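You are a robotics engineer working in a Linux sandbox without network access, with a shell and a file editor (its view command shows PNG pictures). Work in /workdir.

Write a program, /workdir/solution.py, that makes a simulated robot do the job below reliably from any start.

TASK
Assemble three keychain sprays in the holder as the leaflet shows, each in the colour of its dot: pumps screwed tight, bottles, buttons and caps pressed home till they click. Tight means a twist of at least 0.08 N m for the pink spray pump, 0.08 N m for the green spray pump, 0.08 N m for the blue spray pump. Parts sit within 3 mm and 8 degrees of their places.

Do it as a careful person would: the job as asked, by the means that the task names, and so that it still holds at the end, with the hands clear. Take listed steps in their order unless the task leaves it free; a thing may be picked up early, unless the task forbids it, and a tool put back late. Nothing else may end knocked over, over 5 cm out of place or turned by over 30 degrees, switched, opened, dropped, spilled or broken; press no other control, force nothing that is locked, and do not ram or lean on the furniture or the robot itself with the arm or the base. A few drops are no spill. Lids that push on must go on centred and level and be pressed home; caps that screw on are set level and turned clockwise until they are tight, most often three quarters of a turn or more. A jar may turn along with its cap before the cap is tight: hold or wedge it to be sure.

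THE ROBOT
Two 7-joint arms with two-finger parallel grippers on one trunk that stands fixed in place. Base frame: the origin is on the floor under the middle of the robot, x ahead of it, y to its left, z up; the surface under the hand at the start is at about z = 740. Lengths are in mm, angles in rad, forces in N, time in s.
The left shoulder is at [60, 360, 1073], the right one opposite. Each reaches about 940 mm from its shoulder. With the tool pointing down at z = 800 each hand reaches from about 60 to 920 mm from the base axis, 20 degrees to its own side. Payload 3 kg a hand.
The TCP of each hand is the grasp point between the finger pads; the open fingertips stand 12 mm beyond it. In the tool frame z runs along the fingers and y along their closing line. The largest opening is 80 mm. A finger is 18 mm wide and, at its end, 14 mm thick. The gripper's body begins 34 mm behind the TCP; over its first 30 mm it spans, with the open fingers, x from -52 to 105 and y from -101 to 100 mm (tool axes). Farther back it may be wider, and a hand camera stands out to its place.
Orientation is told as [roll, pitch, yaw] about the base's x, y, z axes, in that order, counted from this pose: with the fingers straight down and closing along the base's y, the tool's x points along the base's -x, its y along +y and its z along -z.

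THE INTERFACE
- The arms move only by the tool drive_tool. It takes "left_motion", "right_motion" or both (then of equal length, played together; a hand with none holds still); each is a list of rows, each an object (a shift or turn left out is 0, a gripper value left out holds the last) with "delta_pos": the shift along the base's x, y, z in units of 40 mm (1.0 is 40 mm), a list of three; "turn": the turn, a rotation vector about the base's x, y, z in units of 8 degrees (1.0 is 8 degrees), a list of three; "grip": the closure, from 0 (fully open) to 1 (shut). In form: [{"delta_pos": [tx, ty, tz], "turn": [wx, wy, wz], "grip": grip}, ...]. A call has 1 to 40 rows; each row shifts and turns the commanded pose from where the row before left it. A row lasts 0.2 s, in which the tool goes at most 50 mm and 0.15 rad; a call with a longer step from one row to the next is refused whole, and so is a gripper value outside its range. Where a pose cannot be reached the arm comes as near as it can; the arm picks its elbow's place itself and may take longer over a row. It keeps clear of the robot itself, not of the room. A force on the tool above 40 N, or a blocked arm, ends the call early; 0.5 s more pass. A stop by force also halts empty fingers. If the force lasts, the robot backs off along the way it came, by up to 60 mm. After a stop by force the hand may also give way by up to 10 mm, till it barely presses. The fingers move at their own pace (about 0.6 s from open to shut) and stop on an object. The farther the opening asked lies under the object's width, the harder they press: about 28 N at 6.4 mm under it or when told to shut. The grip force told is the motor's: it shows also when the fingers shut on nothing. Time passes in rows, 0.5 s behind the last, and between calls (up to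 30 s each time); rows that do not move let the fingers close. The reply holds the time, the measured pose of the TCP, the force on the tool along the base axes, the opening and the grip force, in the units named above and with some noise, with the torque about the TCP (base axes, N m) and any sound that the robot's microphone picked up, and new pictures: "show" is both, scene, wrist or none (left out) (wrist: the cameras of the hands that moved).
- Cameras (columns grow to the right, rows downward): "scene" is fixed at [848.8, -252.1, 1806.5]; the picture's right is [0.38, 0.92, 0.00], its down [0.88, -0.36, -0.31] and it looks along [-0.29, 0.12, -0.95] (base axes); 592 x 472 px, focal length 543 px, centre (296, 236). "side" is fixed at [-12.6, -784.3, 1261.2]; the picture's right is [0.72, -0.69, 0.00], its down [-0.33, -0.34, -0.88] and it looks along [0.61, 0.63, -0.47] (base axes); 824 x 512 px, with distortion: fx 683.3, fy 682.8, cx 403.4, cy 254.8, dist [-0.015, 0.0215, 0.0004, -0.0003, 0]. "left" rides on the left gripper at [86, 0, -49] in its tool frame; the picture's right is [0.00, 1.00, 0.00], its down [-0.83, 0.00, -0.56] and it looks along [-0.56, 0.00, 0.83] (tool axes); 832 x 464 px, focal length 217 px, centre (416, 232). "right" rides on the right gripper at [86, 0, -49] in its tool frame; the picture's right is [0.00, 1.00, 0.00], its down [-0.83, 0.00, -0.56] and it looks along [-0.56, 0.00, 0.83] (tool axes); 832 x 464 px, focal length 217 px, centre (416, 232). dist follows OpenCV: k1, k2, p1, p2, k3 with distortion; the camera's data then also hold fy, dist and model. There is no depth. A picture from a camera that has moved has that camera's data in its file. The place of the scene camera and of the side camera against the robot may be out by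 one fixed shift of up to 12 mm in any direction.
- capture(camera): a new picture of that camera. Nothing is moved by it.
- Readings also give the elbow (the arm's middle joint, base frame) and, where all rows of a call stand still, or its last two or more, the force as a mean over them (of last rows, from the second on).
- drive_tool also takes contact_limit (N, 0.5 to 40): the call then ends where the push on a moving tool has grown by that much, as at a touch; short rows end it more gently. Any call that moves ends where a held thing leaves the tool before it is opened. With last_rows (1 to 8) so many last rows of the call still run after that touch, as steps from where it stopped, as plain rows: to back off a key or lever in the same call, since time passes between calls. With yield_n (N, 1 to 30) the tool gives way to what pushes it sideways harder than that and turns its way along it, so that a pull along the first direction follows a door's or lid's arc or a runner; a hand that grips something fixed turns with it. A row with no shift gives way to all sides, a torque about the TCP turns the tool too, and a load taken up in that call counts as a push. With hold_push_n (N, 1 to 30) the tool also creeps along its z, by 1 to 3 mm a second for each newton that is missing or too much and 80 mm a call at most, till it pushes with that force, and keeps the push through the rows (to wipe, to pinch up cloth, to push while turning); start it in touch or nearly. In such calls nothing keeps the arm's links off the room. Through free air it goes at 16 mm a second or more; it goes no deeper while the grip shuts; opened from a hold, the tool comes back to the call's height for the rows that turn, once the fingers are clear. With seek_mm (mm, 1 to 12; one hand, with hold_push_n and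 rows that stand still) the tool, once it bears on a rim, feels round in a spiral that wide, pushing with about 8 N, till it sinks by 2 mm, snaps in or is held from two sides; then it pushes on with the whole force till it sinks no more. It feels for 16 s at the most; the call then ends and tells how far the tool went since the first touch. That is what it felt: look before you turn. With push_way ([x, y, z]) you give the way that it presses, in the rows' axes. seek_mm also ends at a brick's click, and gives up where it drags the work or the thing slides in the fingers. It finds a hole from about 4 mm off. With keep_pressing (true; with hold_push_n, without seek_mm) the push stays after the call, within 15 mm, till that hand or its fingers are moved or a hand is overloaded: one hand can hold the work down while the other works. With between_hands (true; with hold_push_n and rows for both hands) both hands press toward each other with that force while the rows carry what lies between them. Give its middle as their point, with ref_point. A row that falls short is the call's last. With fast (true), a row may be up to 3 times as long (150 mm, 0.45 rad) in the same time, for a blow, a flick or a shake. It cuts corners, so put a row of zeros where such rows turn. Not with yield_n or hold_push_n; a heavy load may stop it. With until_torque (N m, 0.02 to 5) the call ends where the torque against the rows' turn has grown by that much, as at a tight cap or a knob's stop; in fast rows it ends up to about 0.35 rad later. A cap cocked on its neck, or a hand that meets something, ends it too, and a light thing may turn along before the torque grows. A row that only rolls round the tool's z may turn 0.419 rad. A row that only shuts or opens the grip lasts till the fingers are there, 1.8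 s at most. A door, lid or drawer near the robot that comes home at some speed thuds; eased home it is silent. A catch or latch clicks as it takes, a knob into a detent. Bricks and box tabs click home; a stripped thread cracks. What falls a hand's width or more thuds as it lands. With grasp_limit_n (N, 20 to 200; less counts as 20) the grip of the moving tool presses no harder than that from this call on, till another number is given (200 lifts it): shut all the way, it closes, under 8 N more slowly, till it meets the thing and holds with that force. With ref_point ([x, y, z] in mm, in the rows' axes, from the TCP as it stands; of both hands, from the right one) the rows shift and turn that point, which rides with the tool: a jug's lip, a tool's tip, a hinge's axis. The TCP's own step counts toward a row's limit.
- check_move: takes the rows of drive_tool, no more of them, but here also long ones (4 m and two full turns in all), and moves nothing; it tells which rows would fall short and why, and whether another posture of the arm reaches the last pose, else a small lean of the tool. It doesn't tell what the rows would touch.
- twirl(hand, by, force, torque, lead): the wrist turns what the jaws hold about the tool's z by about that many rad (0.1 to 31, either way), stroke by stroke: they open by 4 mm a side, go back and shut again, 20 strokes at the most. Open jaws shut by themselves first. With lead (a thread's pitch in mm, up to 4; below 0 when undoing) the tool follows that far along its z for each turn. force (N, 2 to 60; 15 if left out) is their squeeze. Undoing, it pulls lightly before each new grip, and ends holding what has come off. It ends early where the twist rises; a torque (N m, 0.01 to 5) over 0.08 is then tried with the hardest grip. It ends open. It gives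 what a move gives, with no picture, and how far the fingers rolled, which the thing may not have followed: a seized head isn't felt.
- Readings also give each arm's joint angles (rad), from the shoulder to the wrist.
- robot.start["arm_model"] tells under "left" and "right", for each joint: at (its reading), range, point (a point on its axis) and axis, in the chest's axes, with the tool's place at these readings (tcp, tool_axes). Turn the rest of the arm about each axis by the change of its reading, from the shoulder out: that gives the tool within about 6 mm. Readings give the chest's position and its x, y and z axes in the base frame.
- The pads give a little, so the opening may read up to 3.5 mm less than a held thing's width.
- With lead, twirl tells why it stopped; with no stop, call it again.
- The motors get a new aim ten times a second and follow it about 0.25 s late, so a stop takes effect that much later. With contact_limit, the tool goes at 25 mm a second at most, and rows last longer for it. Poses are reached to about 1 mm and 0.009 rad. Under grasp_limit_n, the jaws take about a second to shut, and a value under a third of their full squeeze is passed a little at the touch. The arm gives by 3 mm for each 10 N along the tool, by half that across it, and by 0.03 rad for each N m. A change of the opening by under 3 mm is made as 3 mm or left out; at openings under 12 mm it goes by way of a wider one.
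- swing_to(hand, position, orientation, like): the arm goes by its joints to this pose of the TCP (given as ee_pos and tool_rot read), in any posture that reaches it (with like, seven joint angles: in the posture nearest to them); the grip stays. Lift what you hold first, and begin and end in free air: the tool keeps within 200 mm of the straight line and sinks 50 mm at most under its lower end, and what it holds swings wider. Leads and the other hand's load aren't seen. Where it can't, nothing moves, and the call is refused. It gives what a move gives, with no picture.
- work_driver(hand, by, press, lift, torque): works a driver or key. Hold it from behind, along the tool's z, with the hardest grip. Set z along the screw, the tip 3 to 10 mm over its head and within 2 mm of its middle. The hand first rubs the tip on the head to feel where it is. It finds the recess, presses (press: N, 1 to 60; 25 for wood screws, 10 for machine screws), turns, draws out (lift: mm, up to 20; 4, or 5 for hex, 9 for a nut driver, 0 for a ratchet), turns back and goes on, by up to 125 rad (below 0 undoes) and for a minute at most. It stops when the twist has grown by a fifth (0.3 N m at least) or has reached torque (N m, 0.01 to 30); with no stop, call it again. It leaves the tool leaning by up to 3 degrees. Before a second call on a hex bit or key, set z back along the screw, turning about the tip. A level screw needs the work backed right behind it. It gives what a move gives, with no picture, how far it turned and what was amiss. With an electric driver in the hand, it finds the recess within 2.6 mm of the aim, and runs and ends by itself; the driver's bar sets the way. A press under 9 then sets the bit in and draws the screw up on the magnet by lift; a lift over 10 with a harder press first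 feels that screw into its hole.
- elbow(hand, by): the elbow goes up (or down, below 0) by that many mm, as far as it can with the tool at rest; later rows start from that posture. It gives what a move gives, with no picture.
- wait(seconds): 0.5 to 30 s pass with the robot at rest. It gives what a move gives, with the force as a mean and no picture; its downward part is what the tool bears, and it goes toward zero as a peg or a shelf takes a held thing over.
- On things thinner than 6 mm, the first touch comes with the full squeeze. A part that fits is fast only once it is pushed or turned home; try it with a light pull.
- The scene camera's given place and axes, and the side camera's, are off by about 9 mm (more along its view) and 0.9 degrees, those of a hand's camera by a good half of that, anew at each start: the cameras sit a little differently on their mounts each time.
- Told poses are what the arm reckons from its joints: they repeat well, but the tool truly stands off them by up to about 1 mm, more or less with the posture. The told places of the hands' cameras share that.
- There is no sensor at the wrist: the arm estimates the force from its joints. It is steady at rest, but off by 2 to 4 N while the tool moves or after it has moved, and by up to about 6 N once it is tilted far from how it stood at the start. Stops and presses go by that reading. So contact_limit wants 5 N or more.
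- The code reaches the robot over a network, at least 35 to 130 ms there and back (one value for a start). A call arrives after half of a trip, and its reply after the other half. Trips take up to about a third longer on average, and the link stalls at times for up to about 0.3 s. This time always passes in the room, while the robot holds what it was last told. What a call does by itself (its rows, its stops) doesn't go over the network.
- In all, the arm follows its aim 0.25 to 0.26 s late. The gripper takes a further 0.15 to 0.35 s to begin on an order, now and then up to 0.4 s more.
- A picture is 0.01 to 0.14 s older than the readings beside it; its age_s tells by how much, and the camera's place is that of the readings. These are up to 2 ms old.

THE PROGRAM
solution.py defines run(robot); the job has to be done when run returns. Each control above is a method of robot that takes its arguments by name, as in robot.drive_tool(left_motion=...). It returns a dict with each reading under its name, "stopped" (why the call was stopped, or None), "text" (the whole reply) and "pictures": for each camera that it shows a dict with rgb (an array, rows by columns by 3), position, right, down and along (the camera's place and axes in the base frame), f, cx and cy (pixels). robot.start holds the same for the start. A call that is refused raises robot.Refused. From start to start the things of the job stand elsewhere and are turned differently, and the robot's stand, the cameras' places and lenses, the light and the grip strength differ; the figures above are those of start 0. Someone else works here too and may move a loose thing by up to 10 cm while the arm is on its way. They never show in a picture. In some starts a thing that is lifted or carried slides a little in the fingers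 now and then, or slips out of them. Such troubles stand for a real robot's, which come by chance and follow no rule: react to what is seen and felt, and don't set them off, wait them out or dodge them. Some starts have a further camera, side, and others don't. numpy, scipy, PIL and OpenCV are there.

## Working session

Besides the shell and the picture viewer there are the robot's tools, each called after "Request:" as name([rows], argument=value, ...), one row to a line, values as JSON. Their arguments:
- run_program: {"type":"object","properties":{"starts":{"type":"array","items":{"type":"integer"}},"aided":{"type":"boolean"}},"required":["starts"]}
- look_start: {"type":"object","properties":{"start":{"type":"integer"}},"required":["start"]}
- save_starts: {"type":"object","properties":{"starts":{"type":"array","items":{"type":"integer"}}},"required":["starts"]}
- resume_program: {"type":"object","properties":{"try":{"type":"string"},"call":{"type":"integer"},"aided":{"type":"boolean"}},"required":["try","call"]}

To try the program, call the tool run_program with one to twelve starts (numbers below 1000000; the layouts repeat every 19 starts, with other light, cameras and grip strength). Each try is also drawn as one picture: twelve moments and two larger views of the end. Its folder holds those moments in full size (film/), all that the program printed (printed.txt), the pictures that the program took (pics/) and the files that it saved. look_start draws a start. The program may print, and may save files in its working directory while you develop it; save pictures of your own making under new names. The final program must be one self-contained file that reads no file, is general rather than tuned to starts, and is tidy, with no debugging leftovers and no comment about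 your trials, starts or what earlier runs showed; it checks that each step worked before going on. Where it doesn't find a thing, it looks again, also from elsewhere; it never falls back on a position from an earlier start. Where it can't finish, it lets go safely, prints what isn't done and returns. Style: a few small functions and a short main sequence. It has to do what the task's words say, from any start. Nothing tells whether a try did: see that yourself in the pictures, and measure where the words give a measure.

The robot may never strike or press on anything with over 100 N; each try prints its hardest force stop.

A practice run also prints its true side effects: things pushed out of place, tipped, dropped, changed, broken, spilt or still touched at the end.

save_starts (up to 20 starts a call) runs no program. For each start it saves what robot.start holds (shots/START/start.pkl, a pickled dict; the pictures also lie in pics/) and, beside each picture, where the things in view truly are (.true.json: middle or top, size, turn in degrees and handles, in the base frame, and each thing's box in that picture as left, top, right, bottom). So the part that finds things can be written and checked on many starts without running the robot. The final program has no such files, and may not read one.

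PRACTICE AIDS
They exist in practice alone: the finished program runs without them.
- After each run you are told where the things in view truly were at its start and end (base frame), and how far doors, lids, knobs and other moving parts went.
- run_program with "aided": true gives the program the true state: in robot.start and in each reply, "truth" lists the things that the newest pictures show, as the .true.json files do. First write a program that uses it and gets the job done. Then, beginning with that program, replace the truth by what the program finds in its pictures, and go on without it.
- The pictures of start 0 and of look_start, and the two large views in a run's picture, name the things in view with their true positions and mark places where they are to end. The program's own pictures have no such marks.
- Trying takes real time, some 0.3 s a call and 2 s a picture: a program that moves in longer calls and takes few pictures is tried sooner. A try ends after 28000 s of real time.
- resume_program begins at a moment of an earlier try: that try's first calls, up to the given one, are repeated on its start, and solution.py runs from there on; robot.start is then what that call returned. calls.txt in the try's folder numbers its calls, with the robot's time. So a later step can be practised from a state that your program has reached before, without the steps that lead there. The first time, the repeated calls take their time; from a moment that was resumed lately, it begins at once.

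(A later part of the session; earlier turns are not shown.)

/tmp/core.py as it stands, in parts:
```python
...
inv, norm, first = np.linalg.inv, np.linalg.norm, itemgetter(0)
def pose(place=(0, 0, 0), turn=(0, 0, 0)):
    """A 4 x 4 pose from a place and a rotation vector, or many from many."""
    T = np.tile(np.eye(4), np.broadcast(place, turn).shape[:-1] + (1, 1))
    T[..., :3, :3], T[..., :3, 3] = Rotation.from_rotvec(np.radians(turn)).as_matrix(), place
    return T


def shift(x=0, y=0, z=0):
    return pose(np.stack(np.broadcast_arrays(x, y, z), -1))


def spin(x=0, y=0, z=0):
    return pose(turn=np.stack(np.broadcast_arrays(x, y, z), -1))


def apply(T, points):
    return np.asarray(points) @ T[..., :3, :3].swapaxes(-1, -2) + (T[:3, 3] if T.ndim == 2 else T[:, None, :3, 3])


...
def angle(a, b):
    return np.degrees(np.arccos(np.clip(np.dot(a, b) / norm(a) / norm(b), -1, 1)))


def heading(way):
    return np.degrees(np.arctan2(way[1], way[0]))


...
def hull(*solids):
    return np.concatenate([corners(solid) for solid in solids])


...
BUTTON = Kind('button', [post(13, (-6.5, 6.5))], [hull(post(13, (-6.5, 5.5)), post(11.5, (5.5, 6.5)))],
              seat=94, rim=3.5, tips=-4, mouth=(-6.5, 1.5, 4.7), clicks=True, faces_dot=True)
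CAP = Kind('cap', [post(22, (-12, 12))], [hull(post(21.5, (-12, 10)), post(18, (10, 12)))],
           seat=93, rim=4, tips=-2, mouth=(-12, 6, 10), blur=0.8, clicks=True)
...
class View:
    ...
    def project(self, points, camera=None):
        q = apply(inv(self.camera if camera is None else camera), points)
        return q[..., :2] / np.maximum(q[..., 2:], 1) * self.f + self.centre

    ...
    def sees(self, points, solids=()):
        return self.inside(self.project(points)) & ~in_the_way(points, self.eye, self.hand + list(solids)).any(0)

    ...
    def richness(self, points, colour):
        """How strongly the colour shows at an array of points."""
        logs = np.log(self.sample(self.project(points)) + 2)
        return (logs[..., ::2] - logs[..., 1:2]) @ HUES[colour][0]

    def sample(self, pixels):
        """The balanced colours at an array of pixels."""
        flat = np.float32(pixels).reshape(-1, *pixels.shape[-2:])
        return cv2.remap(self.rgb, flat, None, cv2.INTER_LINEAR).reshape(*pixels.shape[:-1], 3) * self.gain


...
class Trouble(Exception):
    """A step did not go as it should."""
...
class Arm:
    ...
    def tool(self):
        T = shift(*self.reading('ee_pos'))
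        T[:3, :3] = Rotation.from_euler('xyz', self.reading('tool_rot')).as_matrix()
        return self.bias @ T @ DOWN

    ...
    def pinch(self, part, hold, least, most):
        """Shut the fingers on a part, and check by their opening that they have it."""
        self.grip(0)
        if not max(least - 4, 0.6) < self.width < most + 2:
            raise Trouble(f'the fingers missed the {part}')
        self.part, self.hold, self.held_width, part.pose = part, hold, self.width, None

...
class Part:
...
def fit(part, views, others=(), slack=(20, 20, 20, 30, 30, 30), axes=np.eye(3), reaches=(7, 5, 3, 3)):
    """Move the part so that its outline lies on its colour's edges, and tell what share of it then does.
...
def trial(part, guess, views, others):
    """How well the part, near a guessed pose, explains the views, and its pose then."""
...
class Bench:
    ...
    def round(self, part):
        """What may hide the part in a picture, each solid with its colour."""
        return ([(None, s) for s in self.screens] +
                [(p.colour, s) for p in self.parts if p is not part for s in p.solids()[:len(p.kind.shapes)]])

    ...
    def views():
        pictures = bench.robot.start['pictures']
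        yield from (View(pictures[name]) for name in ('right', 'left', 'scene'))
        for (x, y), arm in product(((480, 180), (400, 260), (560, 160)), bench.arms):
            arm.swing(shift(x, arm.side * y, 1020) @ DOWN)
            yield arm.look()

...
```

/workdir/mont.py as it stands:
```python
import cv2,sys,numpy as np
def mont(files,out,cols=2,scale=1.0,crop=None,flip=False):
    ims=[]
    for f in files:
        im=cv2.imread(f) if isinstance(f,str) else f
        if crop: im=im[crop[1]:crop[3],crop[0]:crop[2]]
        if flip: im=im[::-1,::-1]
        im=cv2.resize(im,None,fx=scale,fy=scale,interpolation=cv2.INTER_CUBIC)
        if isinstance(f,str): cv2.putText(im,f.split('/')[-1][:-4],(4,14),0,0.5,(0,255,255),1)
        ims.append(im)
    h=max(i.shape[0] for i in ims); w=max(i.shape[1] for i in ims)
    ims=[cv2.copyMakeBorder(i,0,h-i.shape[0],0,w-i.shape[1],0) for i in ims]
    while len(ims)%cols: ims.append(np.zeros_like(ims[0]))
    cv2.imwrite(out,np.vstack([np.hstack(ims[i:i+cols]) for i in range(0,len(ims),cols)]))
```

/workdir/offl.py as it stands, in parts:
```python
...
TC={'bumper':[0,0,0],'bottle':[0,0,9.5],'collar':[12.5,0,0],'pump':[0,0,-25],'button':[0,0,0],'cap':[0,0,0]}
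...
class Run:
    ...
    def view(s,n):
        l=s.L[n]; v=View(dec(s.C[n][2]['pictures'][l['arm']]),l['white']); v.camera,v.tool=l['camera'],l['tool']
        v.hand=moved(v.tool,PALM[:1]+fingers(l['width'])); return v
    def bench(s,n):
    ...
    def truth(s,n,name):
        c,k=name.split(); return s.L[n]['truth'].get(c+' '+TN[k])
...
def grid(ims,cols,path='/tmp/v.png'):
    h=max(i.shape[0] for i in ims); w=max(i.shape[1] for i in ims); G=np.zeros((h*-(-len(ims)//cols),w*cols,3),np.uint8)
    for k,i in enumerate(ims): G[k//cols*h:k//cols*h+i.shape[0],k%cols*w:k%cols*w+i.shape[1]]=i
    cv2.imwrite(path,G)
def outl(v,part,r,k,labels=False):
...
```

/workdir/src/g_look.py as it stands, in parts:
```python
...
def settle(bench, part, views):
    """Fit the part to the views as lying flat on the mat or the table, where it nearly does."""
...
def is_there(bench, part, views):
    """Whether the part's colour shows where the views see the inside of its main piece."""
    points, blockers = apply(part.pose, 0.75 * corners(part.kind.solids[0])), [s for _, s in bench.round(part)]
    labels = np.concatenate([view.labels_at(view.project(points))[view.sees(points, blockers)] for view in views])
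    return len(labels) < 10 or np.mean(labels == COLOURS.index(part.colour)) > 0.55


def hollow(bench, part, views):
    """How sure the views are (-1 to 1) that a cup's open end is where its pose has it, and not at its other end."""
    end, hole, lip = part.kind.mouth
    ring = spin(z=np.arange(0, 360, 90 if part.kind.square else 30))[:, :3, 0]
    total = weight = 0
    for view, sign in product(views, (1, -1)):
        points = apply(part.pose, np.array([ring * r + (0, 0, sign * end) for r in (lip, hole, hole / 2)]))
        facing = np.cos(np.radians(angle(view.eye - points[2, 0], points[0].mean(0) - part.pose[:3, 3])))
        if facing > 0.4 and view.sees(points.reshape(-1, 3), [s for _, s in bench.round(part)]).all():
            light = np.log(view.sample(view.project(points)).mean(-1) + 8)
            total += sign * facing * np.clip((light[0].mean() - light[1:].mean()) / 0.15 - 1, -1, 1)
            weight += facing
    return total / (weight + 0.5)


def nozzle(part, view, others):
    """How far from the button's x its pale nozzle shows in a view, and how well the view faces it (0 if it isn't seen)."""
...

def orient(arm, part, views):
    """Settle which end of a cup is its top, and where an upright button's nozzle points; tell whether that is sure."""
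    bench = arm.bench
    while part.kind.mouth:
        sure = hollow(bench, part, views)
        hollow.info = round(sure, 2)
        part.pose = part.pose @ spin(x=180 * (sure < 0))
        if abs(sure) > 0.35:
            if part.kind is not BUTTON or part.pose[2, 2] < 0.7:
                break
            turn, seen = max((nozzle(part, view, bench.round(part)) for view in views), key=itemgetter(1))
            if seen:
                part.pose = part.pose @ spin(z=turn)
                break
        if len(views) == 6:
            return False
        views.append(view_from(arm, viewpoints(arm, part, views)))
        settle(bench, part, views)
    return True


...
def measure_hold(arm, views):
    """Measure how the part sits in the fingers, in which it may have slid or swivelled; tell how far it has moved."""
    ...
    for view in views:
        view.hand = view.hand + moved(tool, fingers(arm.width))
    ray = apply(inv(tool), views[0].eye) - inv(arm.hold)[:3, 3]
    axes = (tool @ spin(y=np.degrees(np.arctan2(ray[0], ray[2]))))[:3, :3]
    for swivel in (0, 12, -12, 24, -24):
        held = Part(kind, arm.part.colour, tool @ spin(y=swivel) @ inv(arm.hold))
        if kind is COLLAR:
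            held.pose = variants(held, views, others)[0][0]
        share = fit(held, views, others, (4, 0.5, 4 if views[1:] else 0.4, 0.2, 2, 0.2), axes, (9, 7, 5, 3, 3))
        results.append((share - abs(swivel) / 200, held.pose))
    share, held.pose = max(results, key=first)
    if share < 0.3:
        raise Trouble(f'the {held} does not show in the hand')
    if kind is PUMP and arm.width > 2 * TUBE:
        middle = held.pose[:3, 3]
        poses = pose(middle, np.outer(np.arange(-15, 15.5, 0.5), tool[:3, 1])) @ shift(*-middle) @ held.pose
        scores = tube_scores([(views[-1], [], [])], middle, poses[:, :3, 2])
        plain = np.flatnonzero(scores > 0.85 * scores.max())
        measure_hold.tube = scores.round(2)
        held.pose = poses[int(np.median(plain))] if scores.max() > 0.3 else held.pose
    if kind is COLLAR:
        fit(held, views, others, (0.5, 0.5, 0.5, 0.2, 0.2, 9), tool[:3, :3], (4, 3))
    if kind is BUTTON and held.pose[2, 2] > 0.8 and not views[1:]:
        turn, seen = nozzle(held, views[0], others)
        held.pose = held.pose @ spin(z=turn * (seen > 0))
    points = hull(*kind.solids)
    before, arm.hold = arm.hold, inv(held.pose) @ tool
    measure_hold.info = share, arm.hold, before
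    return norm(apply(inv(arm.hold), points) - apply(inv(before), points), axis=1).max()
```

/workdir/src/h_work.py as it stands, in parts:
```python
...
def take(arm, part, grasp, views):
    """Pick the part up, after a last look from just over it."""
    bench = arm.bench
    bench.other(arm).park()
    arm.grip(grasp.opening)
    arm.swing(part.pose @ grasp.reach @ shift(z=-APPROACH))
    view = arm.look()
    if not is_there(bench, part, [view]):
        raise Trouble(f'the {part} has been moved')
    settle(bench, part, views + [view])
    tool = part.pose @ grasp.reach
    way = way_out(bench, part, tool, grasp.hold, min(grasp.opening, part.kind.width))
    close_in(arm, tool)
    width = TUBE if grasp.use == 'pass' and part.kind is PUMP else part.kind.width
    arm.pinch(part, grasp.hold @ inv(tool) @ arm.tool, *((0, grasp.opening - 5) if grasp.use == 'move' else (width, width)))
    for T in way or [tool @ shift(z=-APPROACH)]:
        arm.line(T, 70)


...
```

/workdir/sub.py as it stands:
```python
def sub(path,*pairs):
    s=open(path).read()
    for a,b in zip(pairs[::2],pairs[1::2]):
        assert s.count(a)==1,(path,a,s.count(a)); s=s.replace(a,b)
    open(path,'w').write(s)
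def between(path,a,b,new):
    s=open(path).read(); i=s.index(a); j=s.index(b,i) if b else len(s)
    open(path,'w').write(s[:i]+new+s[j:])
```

View /tmp/v.png

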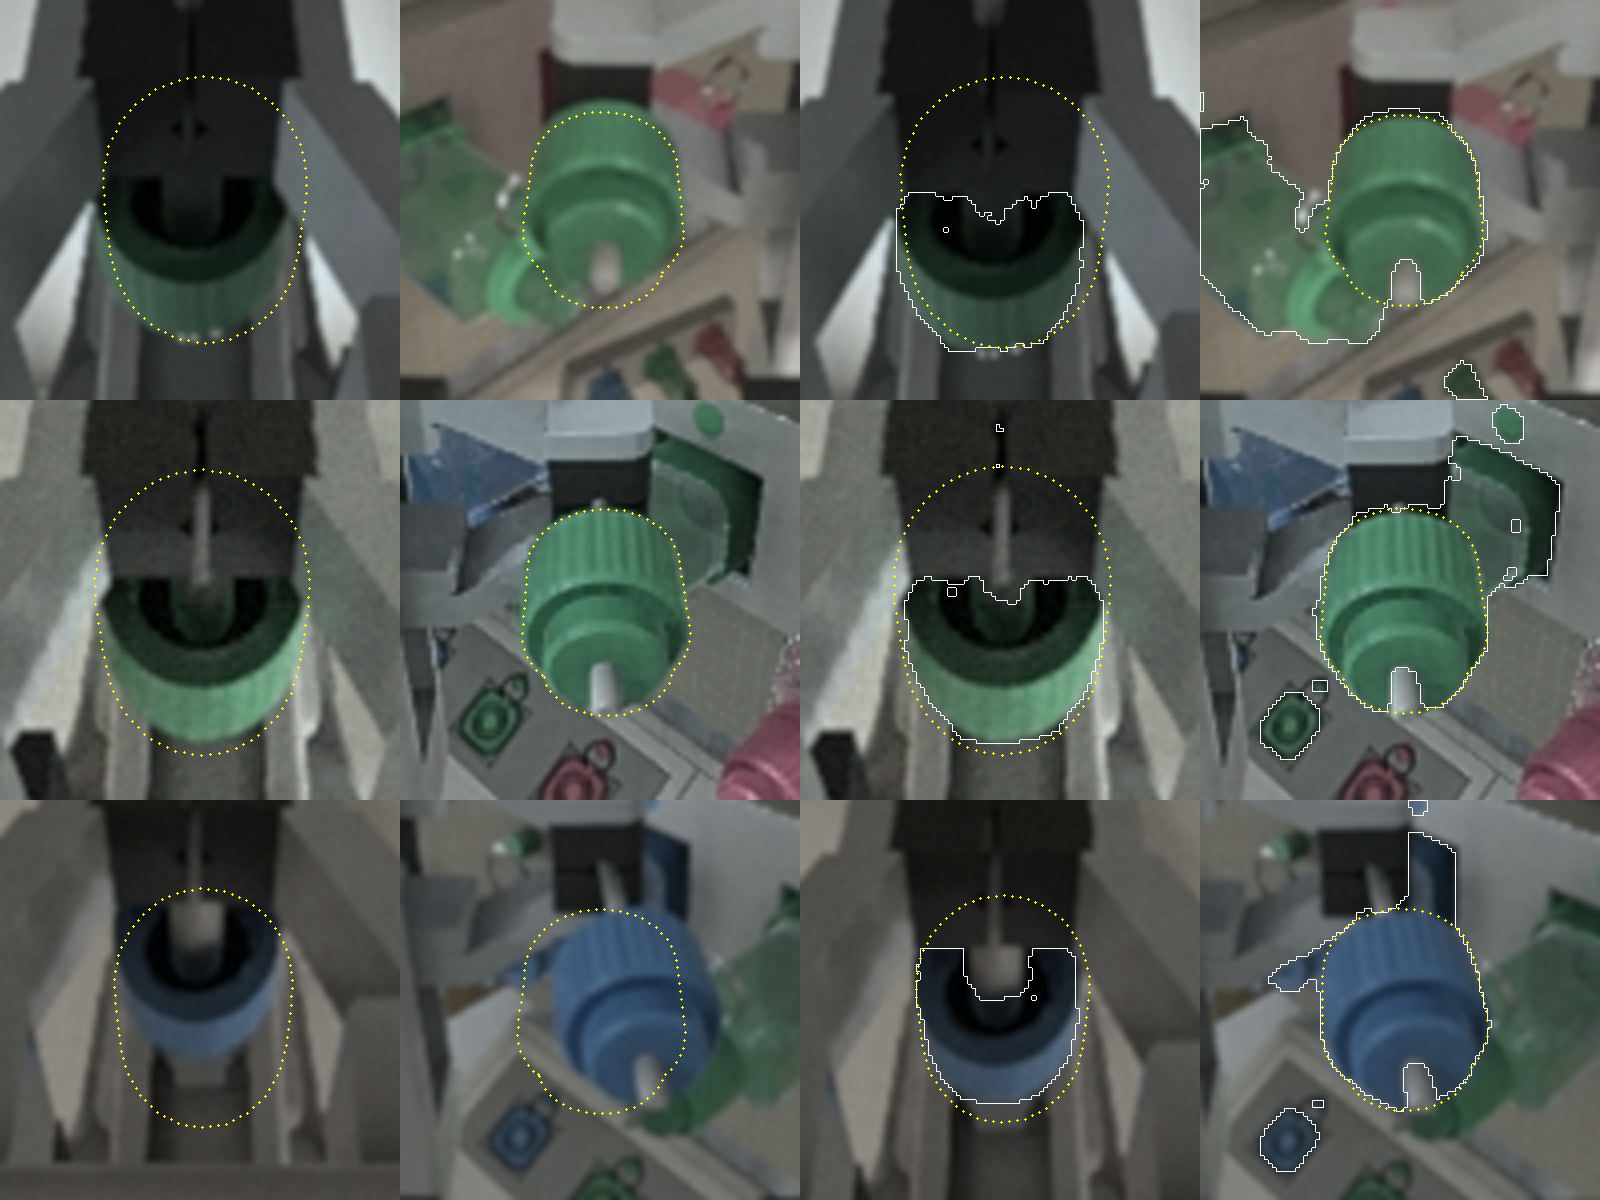

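```bash
cd /workdir; export OMP_NUM_THREADS=1 OPENBLAS_NUM_THREADS=1; python - <<'E'
from sub import *
sub('src/g_look.py',
"    if share < 0.3:\n        raise Trouble(f'the {held} does not","    if share < 0.2:\n        raise Trouble(f'the {held} does not",
"(4, 0.5, 4 if views[1:] else 0.4, 0.2, 2, 0.2)","(4, 0.3, 4 if views[1:] else 0.4, 0.2, 2, 0.2)",
"""    if kind is BUTTON and held.pose[2, 2] > 0.8 and not views[1:]:
        turn, seen = nozzle(held, views[0], others)
        held.pose = held.pose @ spin(z=turn * (seen > 0))
    points = hull(*kind.solids)
    before, arm.hold = arm.hold, inv(held.pose) @ tool
    measure_hold.info = share, arm.hold, before
    return norm(apply(inv(arm.hold), points) - apply(inv(before), points), axis=1).max()
""","""    points, before = hull(*kind.solids), arm.hold
    slide = norm(apply(held.pose, points) - apply(tool @ inv(arm.hold), points), axis=1).max()
    if slide < 3 and not views[1:]:
        held.pose = tool @ inv(arm.hold)
    if kind is BUTTON and not views[1:]:
        turn, seen = nozzle(held, views[0], others)
        held.pose = held.pose @ spin(z=turn * (seen > 0))
    arm.hold = inv(held.pose) @ tool
    measure_hold.info = share, arm.hold, before
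    return slide
""")
sub('src/h_work.py',"arm.pinch(part, grasp.hold @ inv(tool) @ arm.tool, *((0, grasp.opening - 5) if grasp.use == 'move' else (width, width)))",
"x, _, z = apply(inv(tool), arm.tool[:3, 3])\n    arm.pinch(part, grasp.hold @ shift(x, 0, z), *((0, grasp.opening - 5) if grasp.use == 'move' else (width, width)))")
E
cat > t19.py <<'E'
from offl import *
import offl
from multiprocessing import Pool
def one(d):
    R=Run(d); out=[]; ims=[]
    N=[n for n in sorted(R.L) if ('inspect' in R.L[n]['tags'] or 'orient' in R.L[n]['tags'])]
    groups=[]
    for n in N:
        if groups and n-groups[-1][-1]<=4 and R.L[n]['part']==R.L[groups[-1][-1]]['part']: groups[-1].append(n)
        else: groups.append([n])
    for g in groups:
        if len(g)<2: continue
        name=R.L[g[0]]['part']
        if sys.argv[2] not in name and sys.argv[2]!='all': continue
        b=R.bench(g[0]); p=b.P[name]; V=[R.view(n) for n in g]; t=R.truth(g[1],name)
        middle, starts = p.pose[:3, 3], [p.pose]
        if p.kind in (BUTTON, CAP):
            starts += [shift(*middle)] + [pose(middle, (0, 0, yaw)) @ spin(y=90) for yaw in range(0, 180, 30)]
        share,p.pose=max([trial(p,T,V[:2],b.round(p)) for T in starts],key=first)
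        there=is_there(b,p,V[:2]); settle(b,p,V[:2])
        s=f'{d[-2:]} {g[0]} n{len(g)} {name} sh {share:.2f} {"" if there else "NOTTHERE"}'
        if p.kind.mouth:
            h=[hollow(b,p,V[:k]) for k in range(2,len(V)+1)]; s+=f' hollow {np.round(h,2)}'
            if h[-1]<0: p.pose=p.pose@spin(x=180)
        if t: s+=f" err {(apply(p.pose,TC[p.kind.name])-t['centre']).round(1)} tilt {angle(p.pose[:3,2],(0,0,1)):.0f}/{t['tilt']}"
        if p.kind is BUTTON and p.pose[2,2]>.7:
            for v in V:
                turn,seen=nozzle(p,v,b.round(p))
                s+=f" |{nozzle.info} {seen:.2f} "+(f"{(heading((p.pose@spin(z=turn))[:3,0])-(t['yaw']-90 if t else 0)+180)%360-180:.0f}" if seen else '')
        out.append(s)
    return out
if __name__=='__main__':
  with Pool(2,maxtasksperchild=1) as P: O=sum(P.map(one,sorted(glob.glob('runs/'+sys.argv[1]+'*'))),[])
  print('\n'.join(sorted([' '.join(o.split()) for o in O],key=lambda o:(o.split()[4]))))
E
python t19.py 012 all | sed 's/pink //; s/green //; s/blue //'
```

```text
20 29 n2 bottle sh 0.53 err [ 5.6 -8.3 -3.1] tilt 89/109
20 202 n2 bottle sh 0.85 err [ 0. -0.3 0.3] tilt 90/90
20 258 n2 bottle sh 0.76 err [ 0.8 -0.7 0.3] tilt 90/90
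20 293 n2 bottle sh 0.74 err [-1.2 -0. 0.3] tilt 90/90
20 327 n2 bottle sh 0.59 err [ 0.7 -0.5 0.3] tilt 90/90
20 359 n2 bottle sh 0.61 err [ 0.8 -0.5 0.3] tilt 90/90
20 390 n2 bottle sh 0.61 err [ 0.7 -0.5 0.3] tilt 90/90
20 421 n2 bottle sh 0.65 err [ 0.6 -0.9 -0.6] tilt 90/90
20 452 n2 bottle sh 0.60 err [ 0.7 -0.2 0.3] tilt 90/90
20 483 n2 bottle sh 0.61 err [ 0.9 -0.3 0.3] tilt 90/90
20 514 n2 bottle sh 0.62 err [ 0.8 -0.5 0.3] tilt 90/90
20 545 n4 bottle sh 0.60 err [ 0.9 -0.5 0.3] tilt 90/90
23 67 n2 bottle sh 0.77 err [-0.5 -2.2 0.4] tilt 90/90
23 172 n2 bottle sh 0.84 err [-0. -0.1 -3.3] tilt 100/101
23 219 n2 bottle sh 0.76 err [ 2. -1.4 -1.7] tilt 90/90
26 116 n2 bottle sh 0.85 err [ 0.1 0.4 -0.3] tilt 90/90
26 165 n2 bottle sh 0.82 err [ 0.3 0.3 -0.3] tilt 90/90
26 200 n2 bottle sh 0.76 err [-0. -0.4 -0.3] tilt 90/90
26 232 n2 bottle sh 0.76 err [ 0.1 -0.3 -0.3] tilt 90/90
26 263 n2 bottle sh 0.75 err [-0.1 -0.5 -0.3] tilt 90/90
26 294 n2 bottle sh 0.77 err [ 0.2 -0.6 -0.3] tilt 90/90
26 332 n2 bottle sh 0.82 err [-1.2 -1. -0.3] tilt 90/90
31 162 n2 bottle sh 0.76 err [ 0. 0.1 -0.5] tilt 90/90
31 198 n2 bottle sh 0.75 err [ 0.1 0. -0.5] tilt 90/90
31 253 n2 bottle sh 0.71 err [-0. 1.1 -1.5] tilt 90/90
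31 296 n2 bottle sh 0.84 err [ 0.2 0.1 -2.5] tilt 105/106
35 29 n2 bottle sh 0.80 err [-0.6 -0.5 -0.7] tilt 90/90
35 48 n2 bottle sh 0.80 err [-0.8 0.9 -0.7] tilt 90/90
20 135 n2 bumper sh 0.75 hollow [0.75] err [-0.2 -0.5 0.3] tilt 0/0
20 156 n2 bumper sh 0.77 hollow [0.75] err [-0.2 -0.2 0.3] tilt 0/0
20 179 n2 bumper sh 0.83 hollow [0.41] err [-0.4 -0.4 0.3] tilt 0/0
23 29 n2 bumper sh 0.81 hollow [0.63] err [ 0.6 -0.4 -1.7] tilt 26/25
23 48 n2 bumper sh 0.84 hollow [0.75] err [ 0.5 -1.1 0.4] tilt 0/0
23 107 n2 bumper sh 0.84 hollow [0.64] err [ 0.5 -0.3 0.4] tilt 0/0
23 128 n2 bumper sh 0.84 hollow [0.25] err [ 0.3 -1.4 0.4] tilt 0/0
23 150 n2 bumper sh 0.62 hollow [0.75] err [ 0.6 -1.1 0.4] tilt 0/0
26 50 n2 bumper sh 0.83 hollow [0.75] err [-1. 0.3 -0.3] tilt 0/0
26 72 n2 bumper sh 0.83 hollow [0.75] err [-0.8 0.1 -0.3] tilt 0/0
26 95 n2 bumper sh 0.84 hollow [0.74] err [-0.8 0.1 -0.3] tilt 0/0
31 52 n2 bumper sh 0.69 hollow [0.72] err [-0.4 0.3 -1.5] tilt 17/15
31 93 n2 bumper sh 0.72 hollow [0.74] err [-0.2 0.7 -0.9] tilt 15/14
31 115 n2 bumper sh 0.68 hollow [0.75] err [-0.3 1.1 -0.5] tilt 0/0
31 139 n2 bumper sh 0.79 hollow [0.66] err [ 0.2 0. -0.5] tilt 0/0
20 50 n2 button sh 0.75 hollow [0.75] err [-0.3 -0.5 0.8] tilt 0/0 |0.83 0.00 |0.49 0.00
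20 92 n2 button sh 0.76 hollow [0.72] |0.57 0.00 |0.85 0.00
23 86 n2 button sh 0.74 hollow [0.74] |0.89 0.00 |0.52 0.00
26 652 n2 button sh 0.70 hollow [0.72] err [ 0.1 -0.2 0.2] tilt 0/0 |0.39 0.00 |0.9 1.00 3
26 675 n3 button sh 0.64 hollow [0.66 0.73] err [-0.1 0.2 0.2] tilt 0/0 |0.94 0.85 -4 |0.59 0.00 |0.76 0.00
26 702 n2 button sh 0.66 hollow [0.74] |0.58 0.00 |1.0 0.00
26 750 n5 button sh 0.62 hollow [0.74 0.81 0.85 0.87] |0.48 0.00 |0.85 0.00 |0.99 0.00 |0.5 0.00 |1.0 0.00
26 775 n2 button sh 0.69 hollow [0.73] |1.0 0.00 |0.42 0.00
31 29 n2 button sh 0.73 hollow [0.72] |0.53 0.00 |0.9 0.00
31 602 n5 button sh 0.72 hollow [ 0.15 -0.16 0.04 -0.07] err [-0.3 0.3 0. ] tilt 180/180
31 627 n5 button sh 0.73 hollow [0.51 0.1 0.26 0.35] err [-0. 0.8 0. ] tilt 0/180 |0.44 0.00 |0.42 0.00 |0.49 0.00 |0.34 0.00 |0.51 0.00
31 653 n5 button sh 0.70 hollow [ 0.09 -0.17 0.04 0.18] err [0.3 0.2 0. ] tilt 0/180 |0.42 0.00 |0.42 0.00 |0.52 0.00 |0.4 0.00 |0.54 0.00
31 678 n7 button sh 0.00 NOTTHERE hollow [0.71 0.78 0.83 0.86 0.88 0.87] err [14. 17.6 0. ] tilt 0/90 |0.75 0.63 23 |0.52 0.74 -103 |0.46 0.00 |0.66 0.62 -35 |0.73 0.96 145 |0.78 0.99 -68 |0.83 0.65 -134
31 707 n5 button sh 0.71 hollow [0.1 0.1 0.1 0.24] err [ 1.7 -0.2 0. ] tilt 90/90
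31 759 n5 button sh 0.67 hollow [ 0. -0.38 -0.03 0.22] err [0.5 1.5 0. ] tilt 90/90
31 784 n2 button sh 0.75 hollow [0.25] err [ 0.7 -0.8 0. ] tilt 90/90
31 817 n5 button sh 0.62 hollow [0.74 0.81 0.84 0.86] err [-0.7 0.1 0. ] tilt 0/0 |0.45 0.00 |0.83 0.00 |0.84 0.00 |0.4 0.00 |0.82 0.99 4
31 842 n2 button sh 0.65 hollow [0.74] err [0.3 1.4 0. ] tilt 0/0 |0.87 0.97 2 |0.37 0.00
31 908 n3 button sh 0.61 hollow [0.73 0.81] err [-0.3 0.3 0. ] tilt 0/0 |0.9 0.99 -0 |0.45 0.00 |0.6 0.00
31 931 n2 button sh 0.71 hollow [0.75] err [ 0.7 -0.6 0. ] tilt 0/0 |0.88 0.95 -4 |0.47 0.00
31 966 n5 button sh 0.55 hollow [-0.1 -0.1 -0.1 0.23] err [0. 1.5 0. ] tilt 90/180
31 991 n2 button sh 0.64 hollow [-0.68] err [-0.1 1.1 0. ] tilt 180/180
31 1040 n4 button sh 0.61 hollow [-0.21 -0.42 -0.34] err [-0.7 0.1 0. ] tilt 180/180
31 1092 n3 button sh 0.59 hollow [-0.56 -0.59] err [-0.9 0.4 0. ] tilt 180/180
31 1142 n3 button sh 0.58 hollow [-0.28 -0.43] err [-0.8 1.1 0. ] tilt 180/180
35 78 n2 button sh 0.63 hollow [0.] err [ 0.5 -0.9 -1.2] tilt 90/92
20 115 n2 cap sh 0.71 hollow [0.74]
26 797 n2 cap sh 0.72 hollow [0.74] err [-0.7 0.6 -0.3] tilt 0/0
26 866 n2 cap sh 0.75 hollow [0.74] err [-1. -0.3 -0.3] tilt 0/0
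26 935 n2 cap sh 0.72 hollow [0.74] err [-0.8 -0.4 -0.3] tilt 0/0
20 584 n2 collar sh 0.69 err [-0.7 -0.2 -0.3] tilt 0/0
20 606 n2 collar sh 0.75 err [-0.4 -0.3 0. ] tilt 0/0
20 628 n2 collar sh 0.72 err [-0.5 -0. -0.2] tilt 0/0
26 366 n2 collar sh 0.78 err [-1.3 0.1 0.1] tilt 0/0
26 388 n2 collar sh 0.78 err [-1.3 0.4 0. ] tilt 0/0
26 410 n2 collar sh 0.76 err [-1.3 -0. 0.3] tilt 0/0
31 331 n2 collar sh 0.63 err [-1.2 -0.2 -1.1] tilt 0/0
31 352 n2 collar sh 0.65 err [-0.8 0.3 -0.8] tilt 0/0
31 375 n2 collar sh 0.61 err [-0.9 0.4 -1.2] tilt 0/0
19 29 n2 pump sh 0.68 err [-0.3 -0.1 -0.3] tilt 90/90
20 651 n2 pump sh 0.80 err [-0.7 -0.8 0.3] tilt 90/90
26 29 n2 pump sh 0.80 err [-0.2 -0.7 -0.3] tilt 90/90
26 432 n2 pump sh 0.70 err [-0.3 -0.5 -0.3] tilt 90/90
26 467 n2 pump sh 0.71 err [ 0.7 1. -0.3] tilt 90/90
26 519 n2 pump sh 0.69 err [ 0.7 3.2 -0.3] tilt 90/90
26 555 n2 pump sh 0.87 err [-2.4 0.7 -0.3] tilt 90/90
26 577 n2 pump sh 0.73 err [-0.7 -0.7 0.7] tilt 90/87
26 617 n2 pump sh 0.73 err [ 0. -0.3 -0.3] tilt 90/90
31 397 n2 pump sh 0.72 err [-0.5 -0.6 0.5] tilt 90/89
31 439 n2 pump sh 0.76 err [0.8 4.4 0.5] tilt 90/89
31 476 n2 pump sh 0.69 err [-1.7 2.2 -0.5] tilt 90/90
31 528 n2 pump sh 0.69 err [-0.8 -0.3 -0.5] tilt 90/90
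31 563 n2 pump sh 0.83 err [-1.6 2.8 -0.5] tilt 90/90
```

```bash
cd /workdir; export OMP_NUM_THREADS=1 OPENBLAS_NUM_THREADS=1; cat > t20.py <<'E'
from offl import *
def show(items,r=20,k=6,cols=7,gamma=.6):
  ims=[]
  for d,n0,cnt in items:
    R=Run(d); g=[n for n in sorted(R.L) if n>=n0][:cnt]; name=R.L[g[0]]['part']
    b=R.bench(g[0]); p=b.P[name]; V=[R.view(n) for n in g]
    middle, starts = p.pose[:3, 3], [p.pose]
    if p.kind in (BUTTON, CAP): starts += [shift(*middle)] + [pose(middle, (0, 0, yaw)) @ spin(y=90) for yaw in range(0, 180, 30)]
    share,p.pose=max([trial(p,T,V,b.round(p)) for T in starts],key=first); settle(b,p,V)
    row=[]
    for v in V:
        v.rgb=np.uint8(255*np.clip(v.rgb/np.quantile(v.rgb,.9),0,1)**gamma); row.append(outl(v,p,r,k))
    ims+=row+[row[0]*0]*(-len(row)%cols)
  grid(ims,cols)
if __name__=='__main__':
  show([('012_start31',602,5),('012_start31',627,5),('012_start31',707,5),('012_start31',966,5),('012_start26',750,5)],cols=5,k=7)
E
python t20.py
```

```text
(no output)
```

View /tmp/v.png

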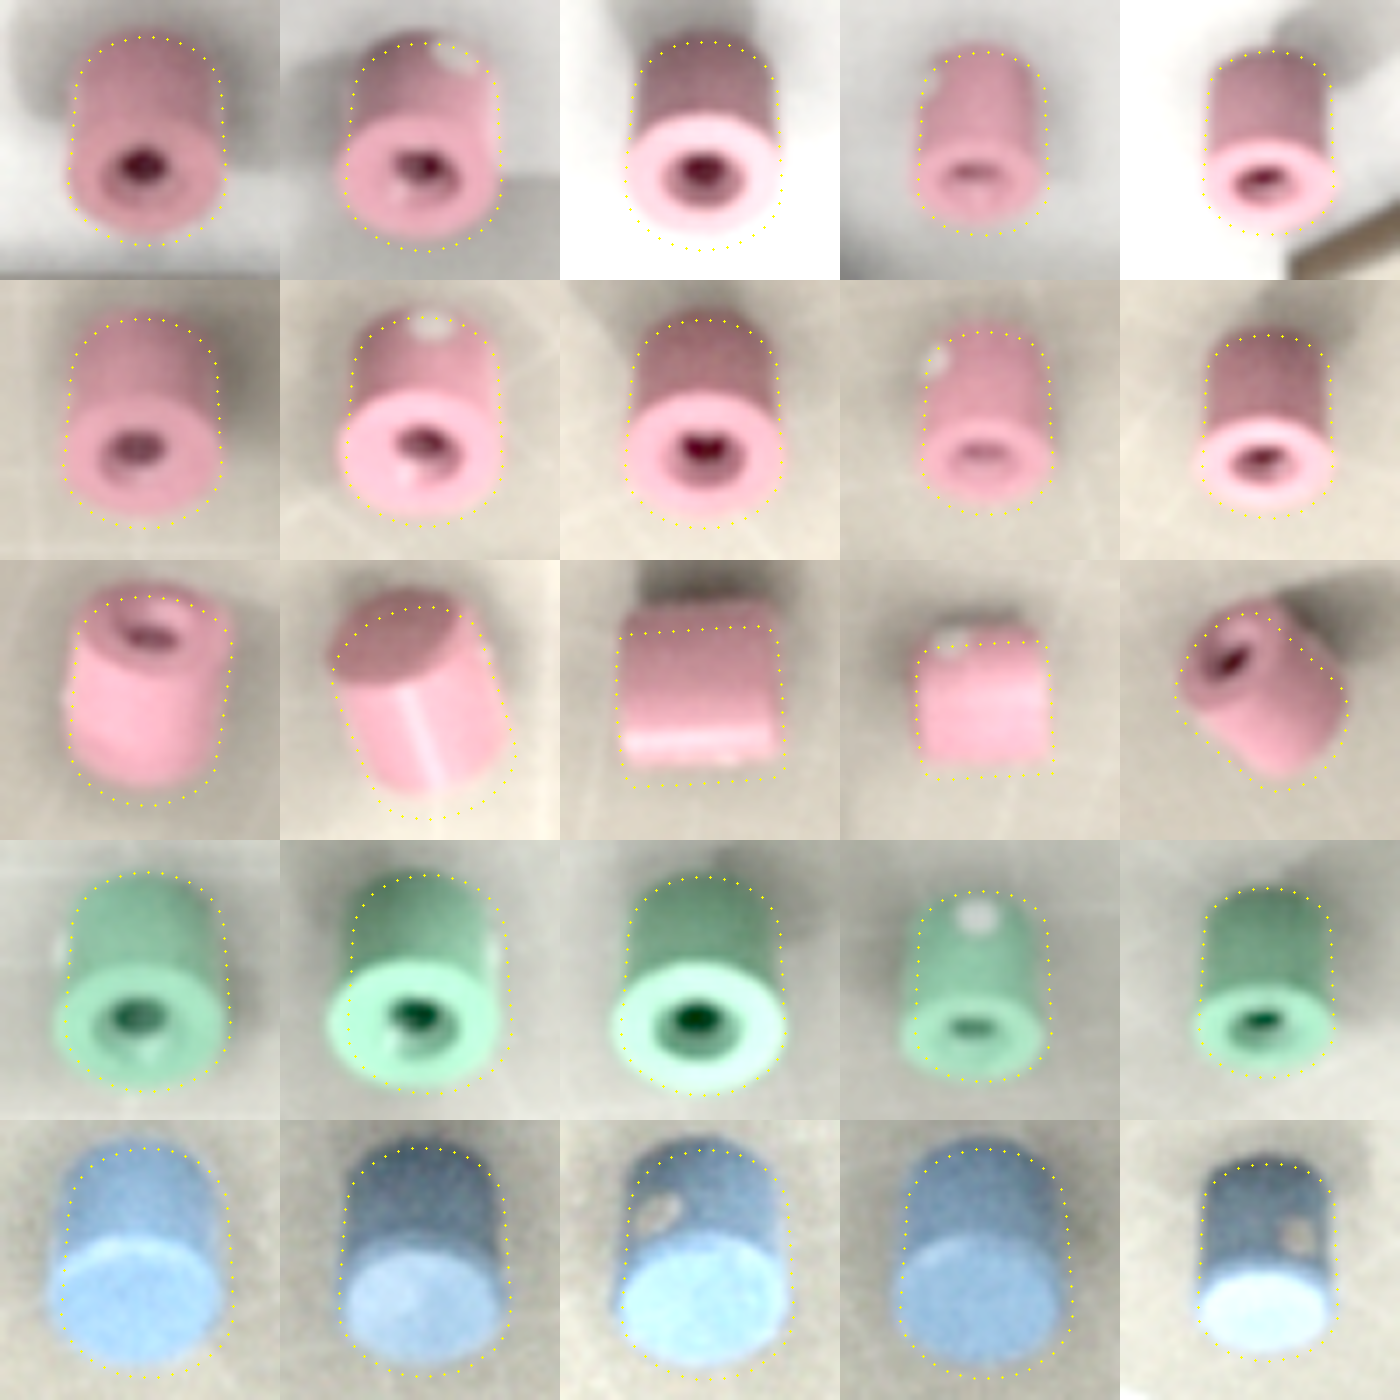

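```bash
cd /workdir; export OMP_NUM_THREADS=1 OPENBLAS_NUM_THREADS=1; python - <<'E'
from sub import *
between('src/g_look.py','def hollow(','def orient(','''def aligned(bench, part, view):
    """The part's pose, shifted across a view till it matches that one picture."""
    others, part = bench.round(part), Part(part.kind, part.colour, part.pose)
    fit(part, [view], others, slack=(1, 1, 0.1, 0.1, 0.1, 0.1), axes=view.camera[:3, :3], reaches=(3, 3))
    return part.pose


def hollow(bench, part, views):
    """How sure the views are (-1 to 1) that a cup's dark, open end is where its pose has it, and not at its other end."""
    end, hole, lip = part.kind.mouth
    ring = spin(z=np.arange(0, 360, 30))[:, :3, 0]
    ring /= np.abs(ring).max(1, keepdims=True) ** (0.8 * part.kind.square)
    total = weight = 0
    hollow.raw = []
    for view, sign in product(views, (1, -1)):
        T = aligned(bench, part, view)
        points = apply(T, np.array([ring * r + (0, 0, sign * end) for r in (lip, hole, 0.65 * hole, 0.3 * hole)]))
        facing = np.cos(np.radians(angle(view.eye - points[0].mean(0), sign * end * T[:3, 2])))
        if facing > 0.4 and view.sees(points.reshape(-1, 3), [s for _, s in bench.round(part)]).all():
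            light = np.log(view.sample(view.project(points)).mean(-1) + 8)
            darker = np.quantile(light[0], 0.3) - np.quantile(light[1:], 0.12)
            hollow.raw.append(round(float(sign * darker), 2))
            total += sign * facing * np.clip(darker / 0.13 - 1, -1, 1)
            weight += facing
    return total / (weight + 0.5)


def nozzle(bench, part, view):
    """How far from the button's x its pale nozzle shows in a view, and how well the view faces it (0 if it isn't seen)."""
    T = aligned(bench, part, view)
    turns = heading(apply(inv(T), view.eye)) + np.arange(-66, 67, 2)
    rich = view.richness(apply(T @ spin(z=turns), [(6.5, 0, z) for z in (0.7, 1.4, 2.1, 2.8, 3.5, 4.2)]), part.colour)
    pale = ndimage.uniform_filter(np.clip(1 - rich / np.quantile(rich, 0.7), 0, 1), 3).max(1)
    spots = ndimage.label(pale > 0.45)[0]
    pale *= (spots > 0) & ~np.isin(spots, spots[[0, -1]])
    turn = np.average(turns, weights=(spots == spots[np.argmax(pale)]) * np.maximum(pale - 0.45, 0) + 1e-9)
    nozzle.info = round(pale.max(), 2)
    return turn, (pale.max() > 0.6) * np.cos(np.radians(turn - turns.mean()))


''')
sub('src/g_look.py',"max((nozzle(part, view, bench.round(part)) for","max((nozzle(bench, part, view) for","nozzle(held, views[0], others)","nozzle(arm.bench, held, views[0])")
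sub('t19.py',"nozzle(p,v,b.round(p))","nozzle(b,p,v)","s+=f' hollow {np.round(h,2)}'","s+=f' hollow {np.round(h,2)} {hollow.raw}'","if sys.argv[2] not in name and sys.argv[2]!='all'","if not any(k in name for k in sys.argv[2:]) and sys.argv[2]!='all'")
E
python t19.py 012 button cap bumper | sed 's/pink //; s/green //; s/blue //; s/err \[[^]]*\]//'
```

```text
20 135 n2 bumper sh 0.75 hollow [0.75] [0.58, 1.0]  tilt 0/0
20 156 n2 bumper sh 0.77 hollow [0.75] [1.38, 0.65]  tilt 0/0
20 179 n2 bumper sh 0.83 hollow [0.69] [0.24, 1.31]  tilt 0/0
23 29 n2 bumper sh 0.81 hollow [0.63] [0.73]  tilt 26/25
23 48 n2 bumper sh 0.84 hollow [0.75] [1.35, 0.53]  tilt 0/0
23 107 n2 bumper sh 0.84 hollow [0.75] [0.67, 1.33]  tilt 0/0
23 128 n2 bumper sh 0.84 hollow [0.75] [1.28, 0.4]  tilt 0/0
23 150 n2 bumper sh 0.62 hollow [0.75] [0.8, 1.19]  tilt 0/0
26 50 n2 bumper sh 0.83 hollow [0.74] [0.4, 1.36]  tilt 0/0
26 72 n2 bumper sh 0.83 hollow [0.75] [1.19, 0.68]  tilt 0/0
26 95 n2 bumper sh 0.84 hollow [0.74] [0.36, 1.46]  tilt 0/0
31 52 n2 bumper sh 0.69 hollow [0.73] [0.53, 1.33]  tilt 17/15
31 93 n2 bumper sh 0.72 hollow [0.74] [0.32, 1.18]  tilt 15/14
31 115 n2 bumper sh 0.68 hollow [0.75] [1.28, 0.54]  tilt 0/0
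31 139 n2 bumper sh 0.79 hollow [0.75] [0.58, 0.98]  tilt 0/0
20 50 n2 button sh 0.75 hollow [0.71] [0.0, -0.01]  tilt 0/0 |0.0 0.00 |0.0 0.00
20 92 n2 button sh 0.76 hollow [0.71] [-0.01, 0.03] |0.0 0.00 |0.0 0.00
23 86 n2 button sh 0.74 hollow [0.72] [0.01, -0.01] |0.0 0.00 |0.0 0.00
26 652 n2 button sh 0.70 hollow [0.67] [0.0, -0.03]  tilt 0/0 |0.0 0.00 |0.91 1.00 3
26 675 n3 button sh 0.64 hollow [0.61 0.67] [0.01, -0.05, -0.02]  tilt 0/0 |0.94 0.84 -4 |0.0 0.00 |0.0 0.00
26 702 n2 button sh 0.66 hollow [0.69] [0.01, -0.02] |0.0 0.00 |0.0 0.00
26 750 n5 button sh 0.62 hollow [0.61 0.67 0.74 0.78] [-0.01, -0.03, -0.02, 0.02, 0.04] |0.0 0.00 |0.0 0.00 |0.0 0.00 |0.0 0.00 |0.0 0.00
26 775 n2 button sh 0.69 hollow [0.72] [-0.01, 0.01] |0.0 0.00 |0.0 0.00
31 29 n2 button sh 0.73 hollow [0.71] [-0.0, 0.11] |0.0 0.00 |0.0 0.00
31 602 n5 button sh 0.72 hollow [-0.75 -0.82 -0.61 -0.67] [-0.94, -0.48, -1.3, -0.09, -0.61]  tilt 180/180
31 627 n5 button sh 0.73 hollow [-0.75 -0.82 -0.72 -0.76] [-0.66, -0.59, -1.09, -0.16, -0.75]  tilt 180/180
31 653 n5 button sh 0.70 hollow [-0.75 -0.82 -0.85 -0.87] [-0.86, -0.52, -1.1, -0.53, -0.9]  tilt 180/180
31 678 n7 button sh 0.00 NOTTHERE hollow [0.69 0.77 0.82 0.85 0.87 0.88] [-0.01, -0.01, 0.01, 0.06, -0.0, 0.01, -0.01]  tilt 0/90 |0.69 0.62 22 |0.63 0.72 -101 |0.62 0.56 153 |0.66 0.63 -34 |0.73 0.95 145 |0.78 0.99 -68 |0.72 0.74 -142
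31 707 n5 button sh 0.71 hollow [0.47 0.47 0.47 0.61] [0.73, -0.09, 1.26]  tilt 90/90
31 759 n5 button sh 0.67 hollow [0. 0.52 0.71 0.79] [0.42, 0.04, 0.76]  tilt 90/90
31 784 n2 button sh 0.75 hollow [0.5] [0.75, -0.08]  tilt 90/90
31 817 n5 button sh 0.62 hollow [0.73 0.78 0.81 0.84] [0.01, -0.0, -0.01, 0.02, 0.03]  tilt 0/0 |0.0 0.00 |0.0 0.00 |0.0 0.00 |0.0 0.00 |0.83 0.99 4
31 842 n2 button sh 0.65 hollow [0.75] [0.0, 0.02]  tilt 0/0 |0.88 0.97 2 |0.0 0.00
31 908 n3 button sh 0.61 hollow [0.7 0.76] [-0.01, -0.01, -0.01]  tilt 0/0 |0.9 0.99 -0 |0.0 0.00 |0.0 0.00
31 931 n2 button sh 0.71 hollow [0.72] [-0.01, 0.0]  tilt 0/0 |0.9 0.95 -3 |0.0 0.00
31 966 n5 button sh 0.55 hollow [-0.21 -0.21 -0.21 0.16] [-0.07, -0.11, 0.09]  tilt 90/180
31 991 n2 button sh 0.64 hollow [-0.74] [-1.36, -0.51]  tilt 180/180
31 1040 n4 button sh 0.61 hollow [-0.75 -0.81 -0.82] [-0.76, -0.94, -1.46, -0.24]  tilt 180/180
31 1092 n3 button sh 0.59 hollow [-0.75 -0.81] [-0.69, -1.43, -0.61]  tilt 180/180
31 1142 n3 button sh 0.58 hollow [-0.75 -0.81] [-0.78, -1.36, -0.55]  tilt 180/180
35 78 n2 button sh 0.63 hollow [0.] []  tilt 90/92
20 115 n2 cap sh 0.71 hollow [0.74] [0.16, 0.36]
26 797 n2 cap sh 0.72 hollow [0.74] [0.26, 0.24]  tilt 0/0
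26 866 n2 cap sh 0.75 hollow [0.74] [0.18, 0.14]  tilt 0/0
26 935 n2 cap sh 0.72 hollow [0.74] [0.15, 0.11]  tilt 0/0
```

```bash
cd /workdir; export OMP_NUM_THREADS=1 OPENBLAS_NUM_THREADS=1; cat > t21.py <<'E'
from offl import *
R=Run('012_start26'); g=[n for n in sorted(R.L) if n>=750][:5]; name=R.L[g[0]]['part']
b=R.bench(g[0]); p=b.P[name]; V=[R.view(n) for n in g]
share,p.pose=trial(p,shift(*p.pose[:3,3]),V[:2],b.round(p)); settle(b,p,V[:2]); ims=[]
for view in V:
    T = aligned(b, p, view); print(T[:3,3]-p.pose[:3,3])
    turns = heading(apply(inv(T), view.eye)) + np.arange(-66, 67, 2)
    pts=apply(T @ spin(z=turns), [(6.5, 0, z) for z in np.arange(-6,6.1,.7)])
    rich = view.richness(pts, p.colour)
    ims.append(cv2.resize(np.uint8(np.clip(view.sample(view.project(pts)).transpose(1,0,2)[::-1,:,::-1]*1.5,0,255)),None,fx=5,fy=8,interpolation=cv2.INTER_NEAREST))
    ims.append(cv2.cvtColor(cv2.resize(np.uint8(np.clip(1-rich/np.quantile(rich,.7),0,1).T[::-1]*255),None,fx=5,fy=8,interpolation=cv2.INTER_NEAREST),cv2.COLOR_GRAY2BGR))
    ims.append(outl(view,Part(p.kind,p.colour,T),18,4))
grid(ims,3)
E
python t21.py
```

```text
[ 0.21 -0.3  -0.1 ]
[-0.38  1.2  -0.77]
[ 0.95  1.11 -0.36]
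[-0.8   0.64 -0.67]
[ 0.05  1.35 -0.63]
```

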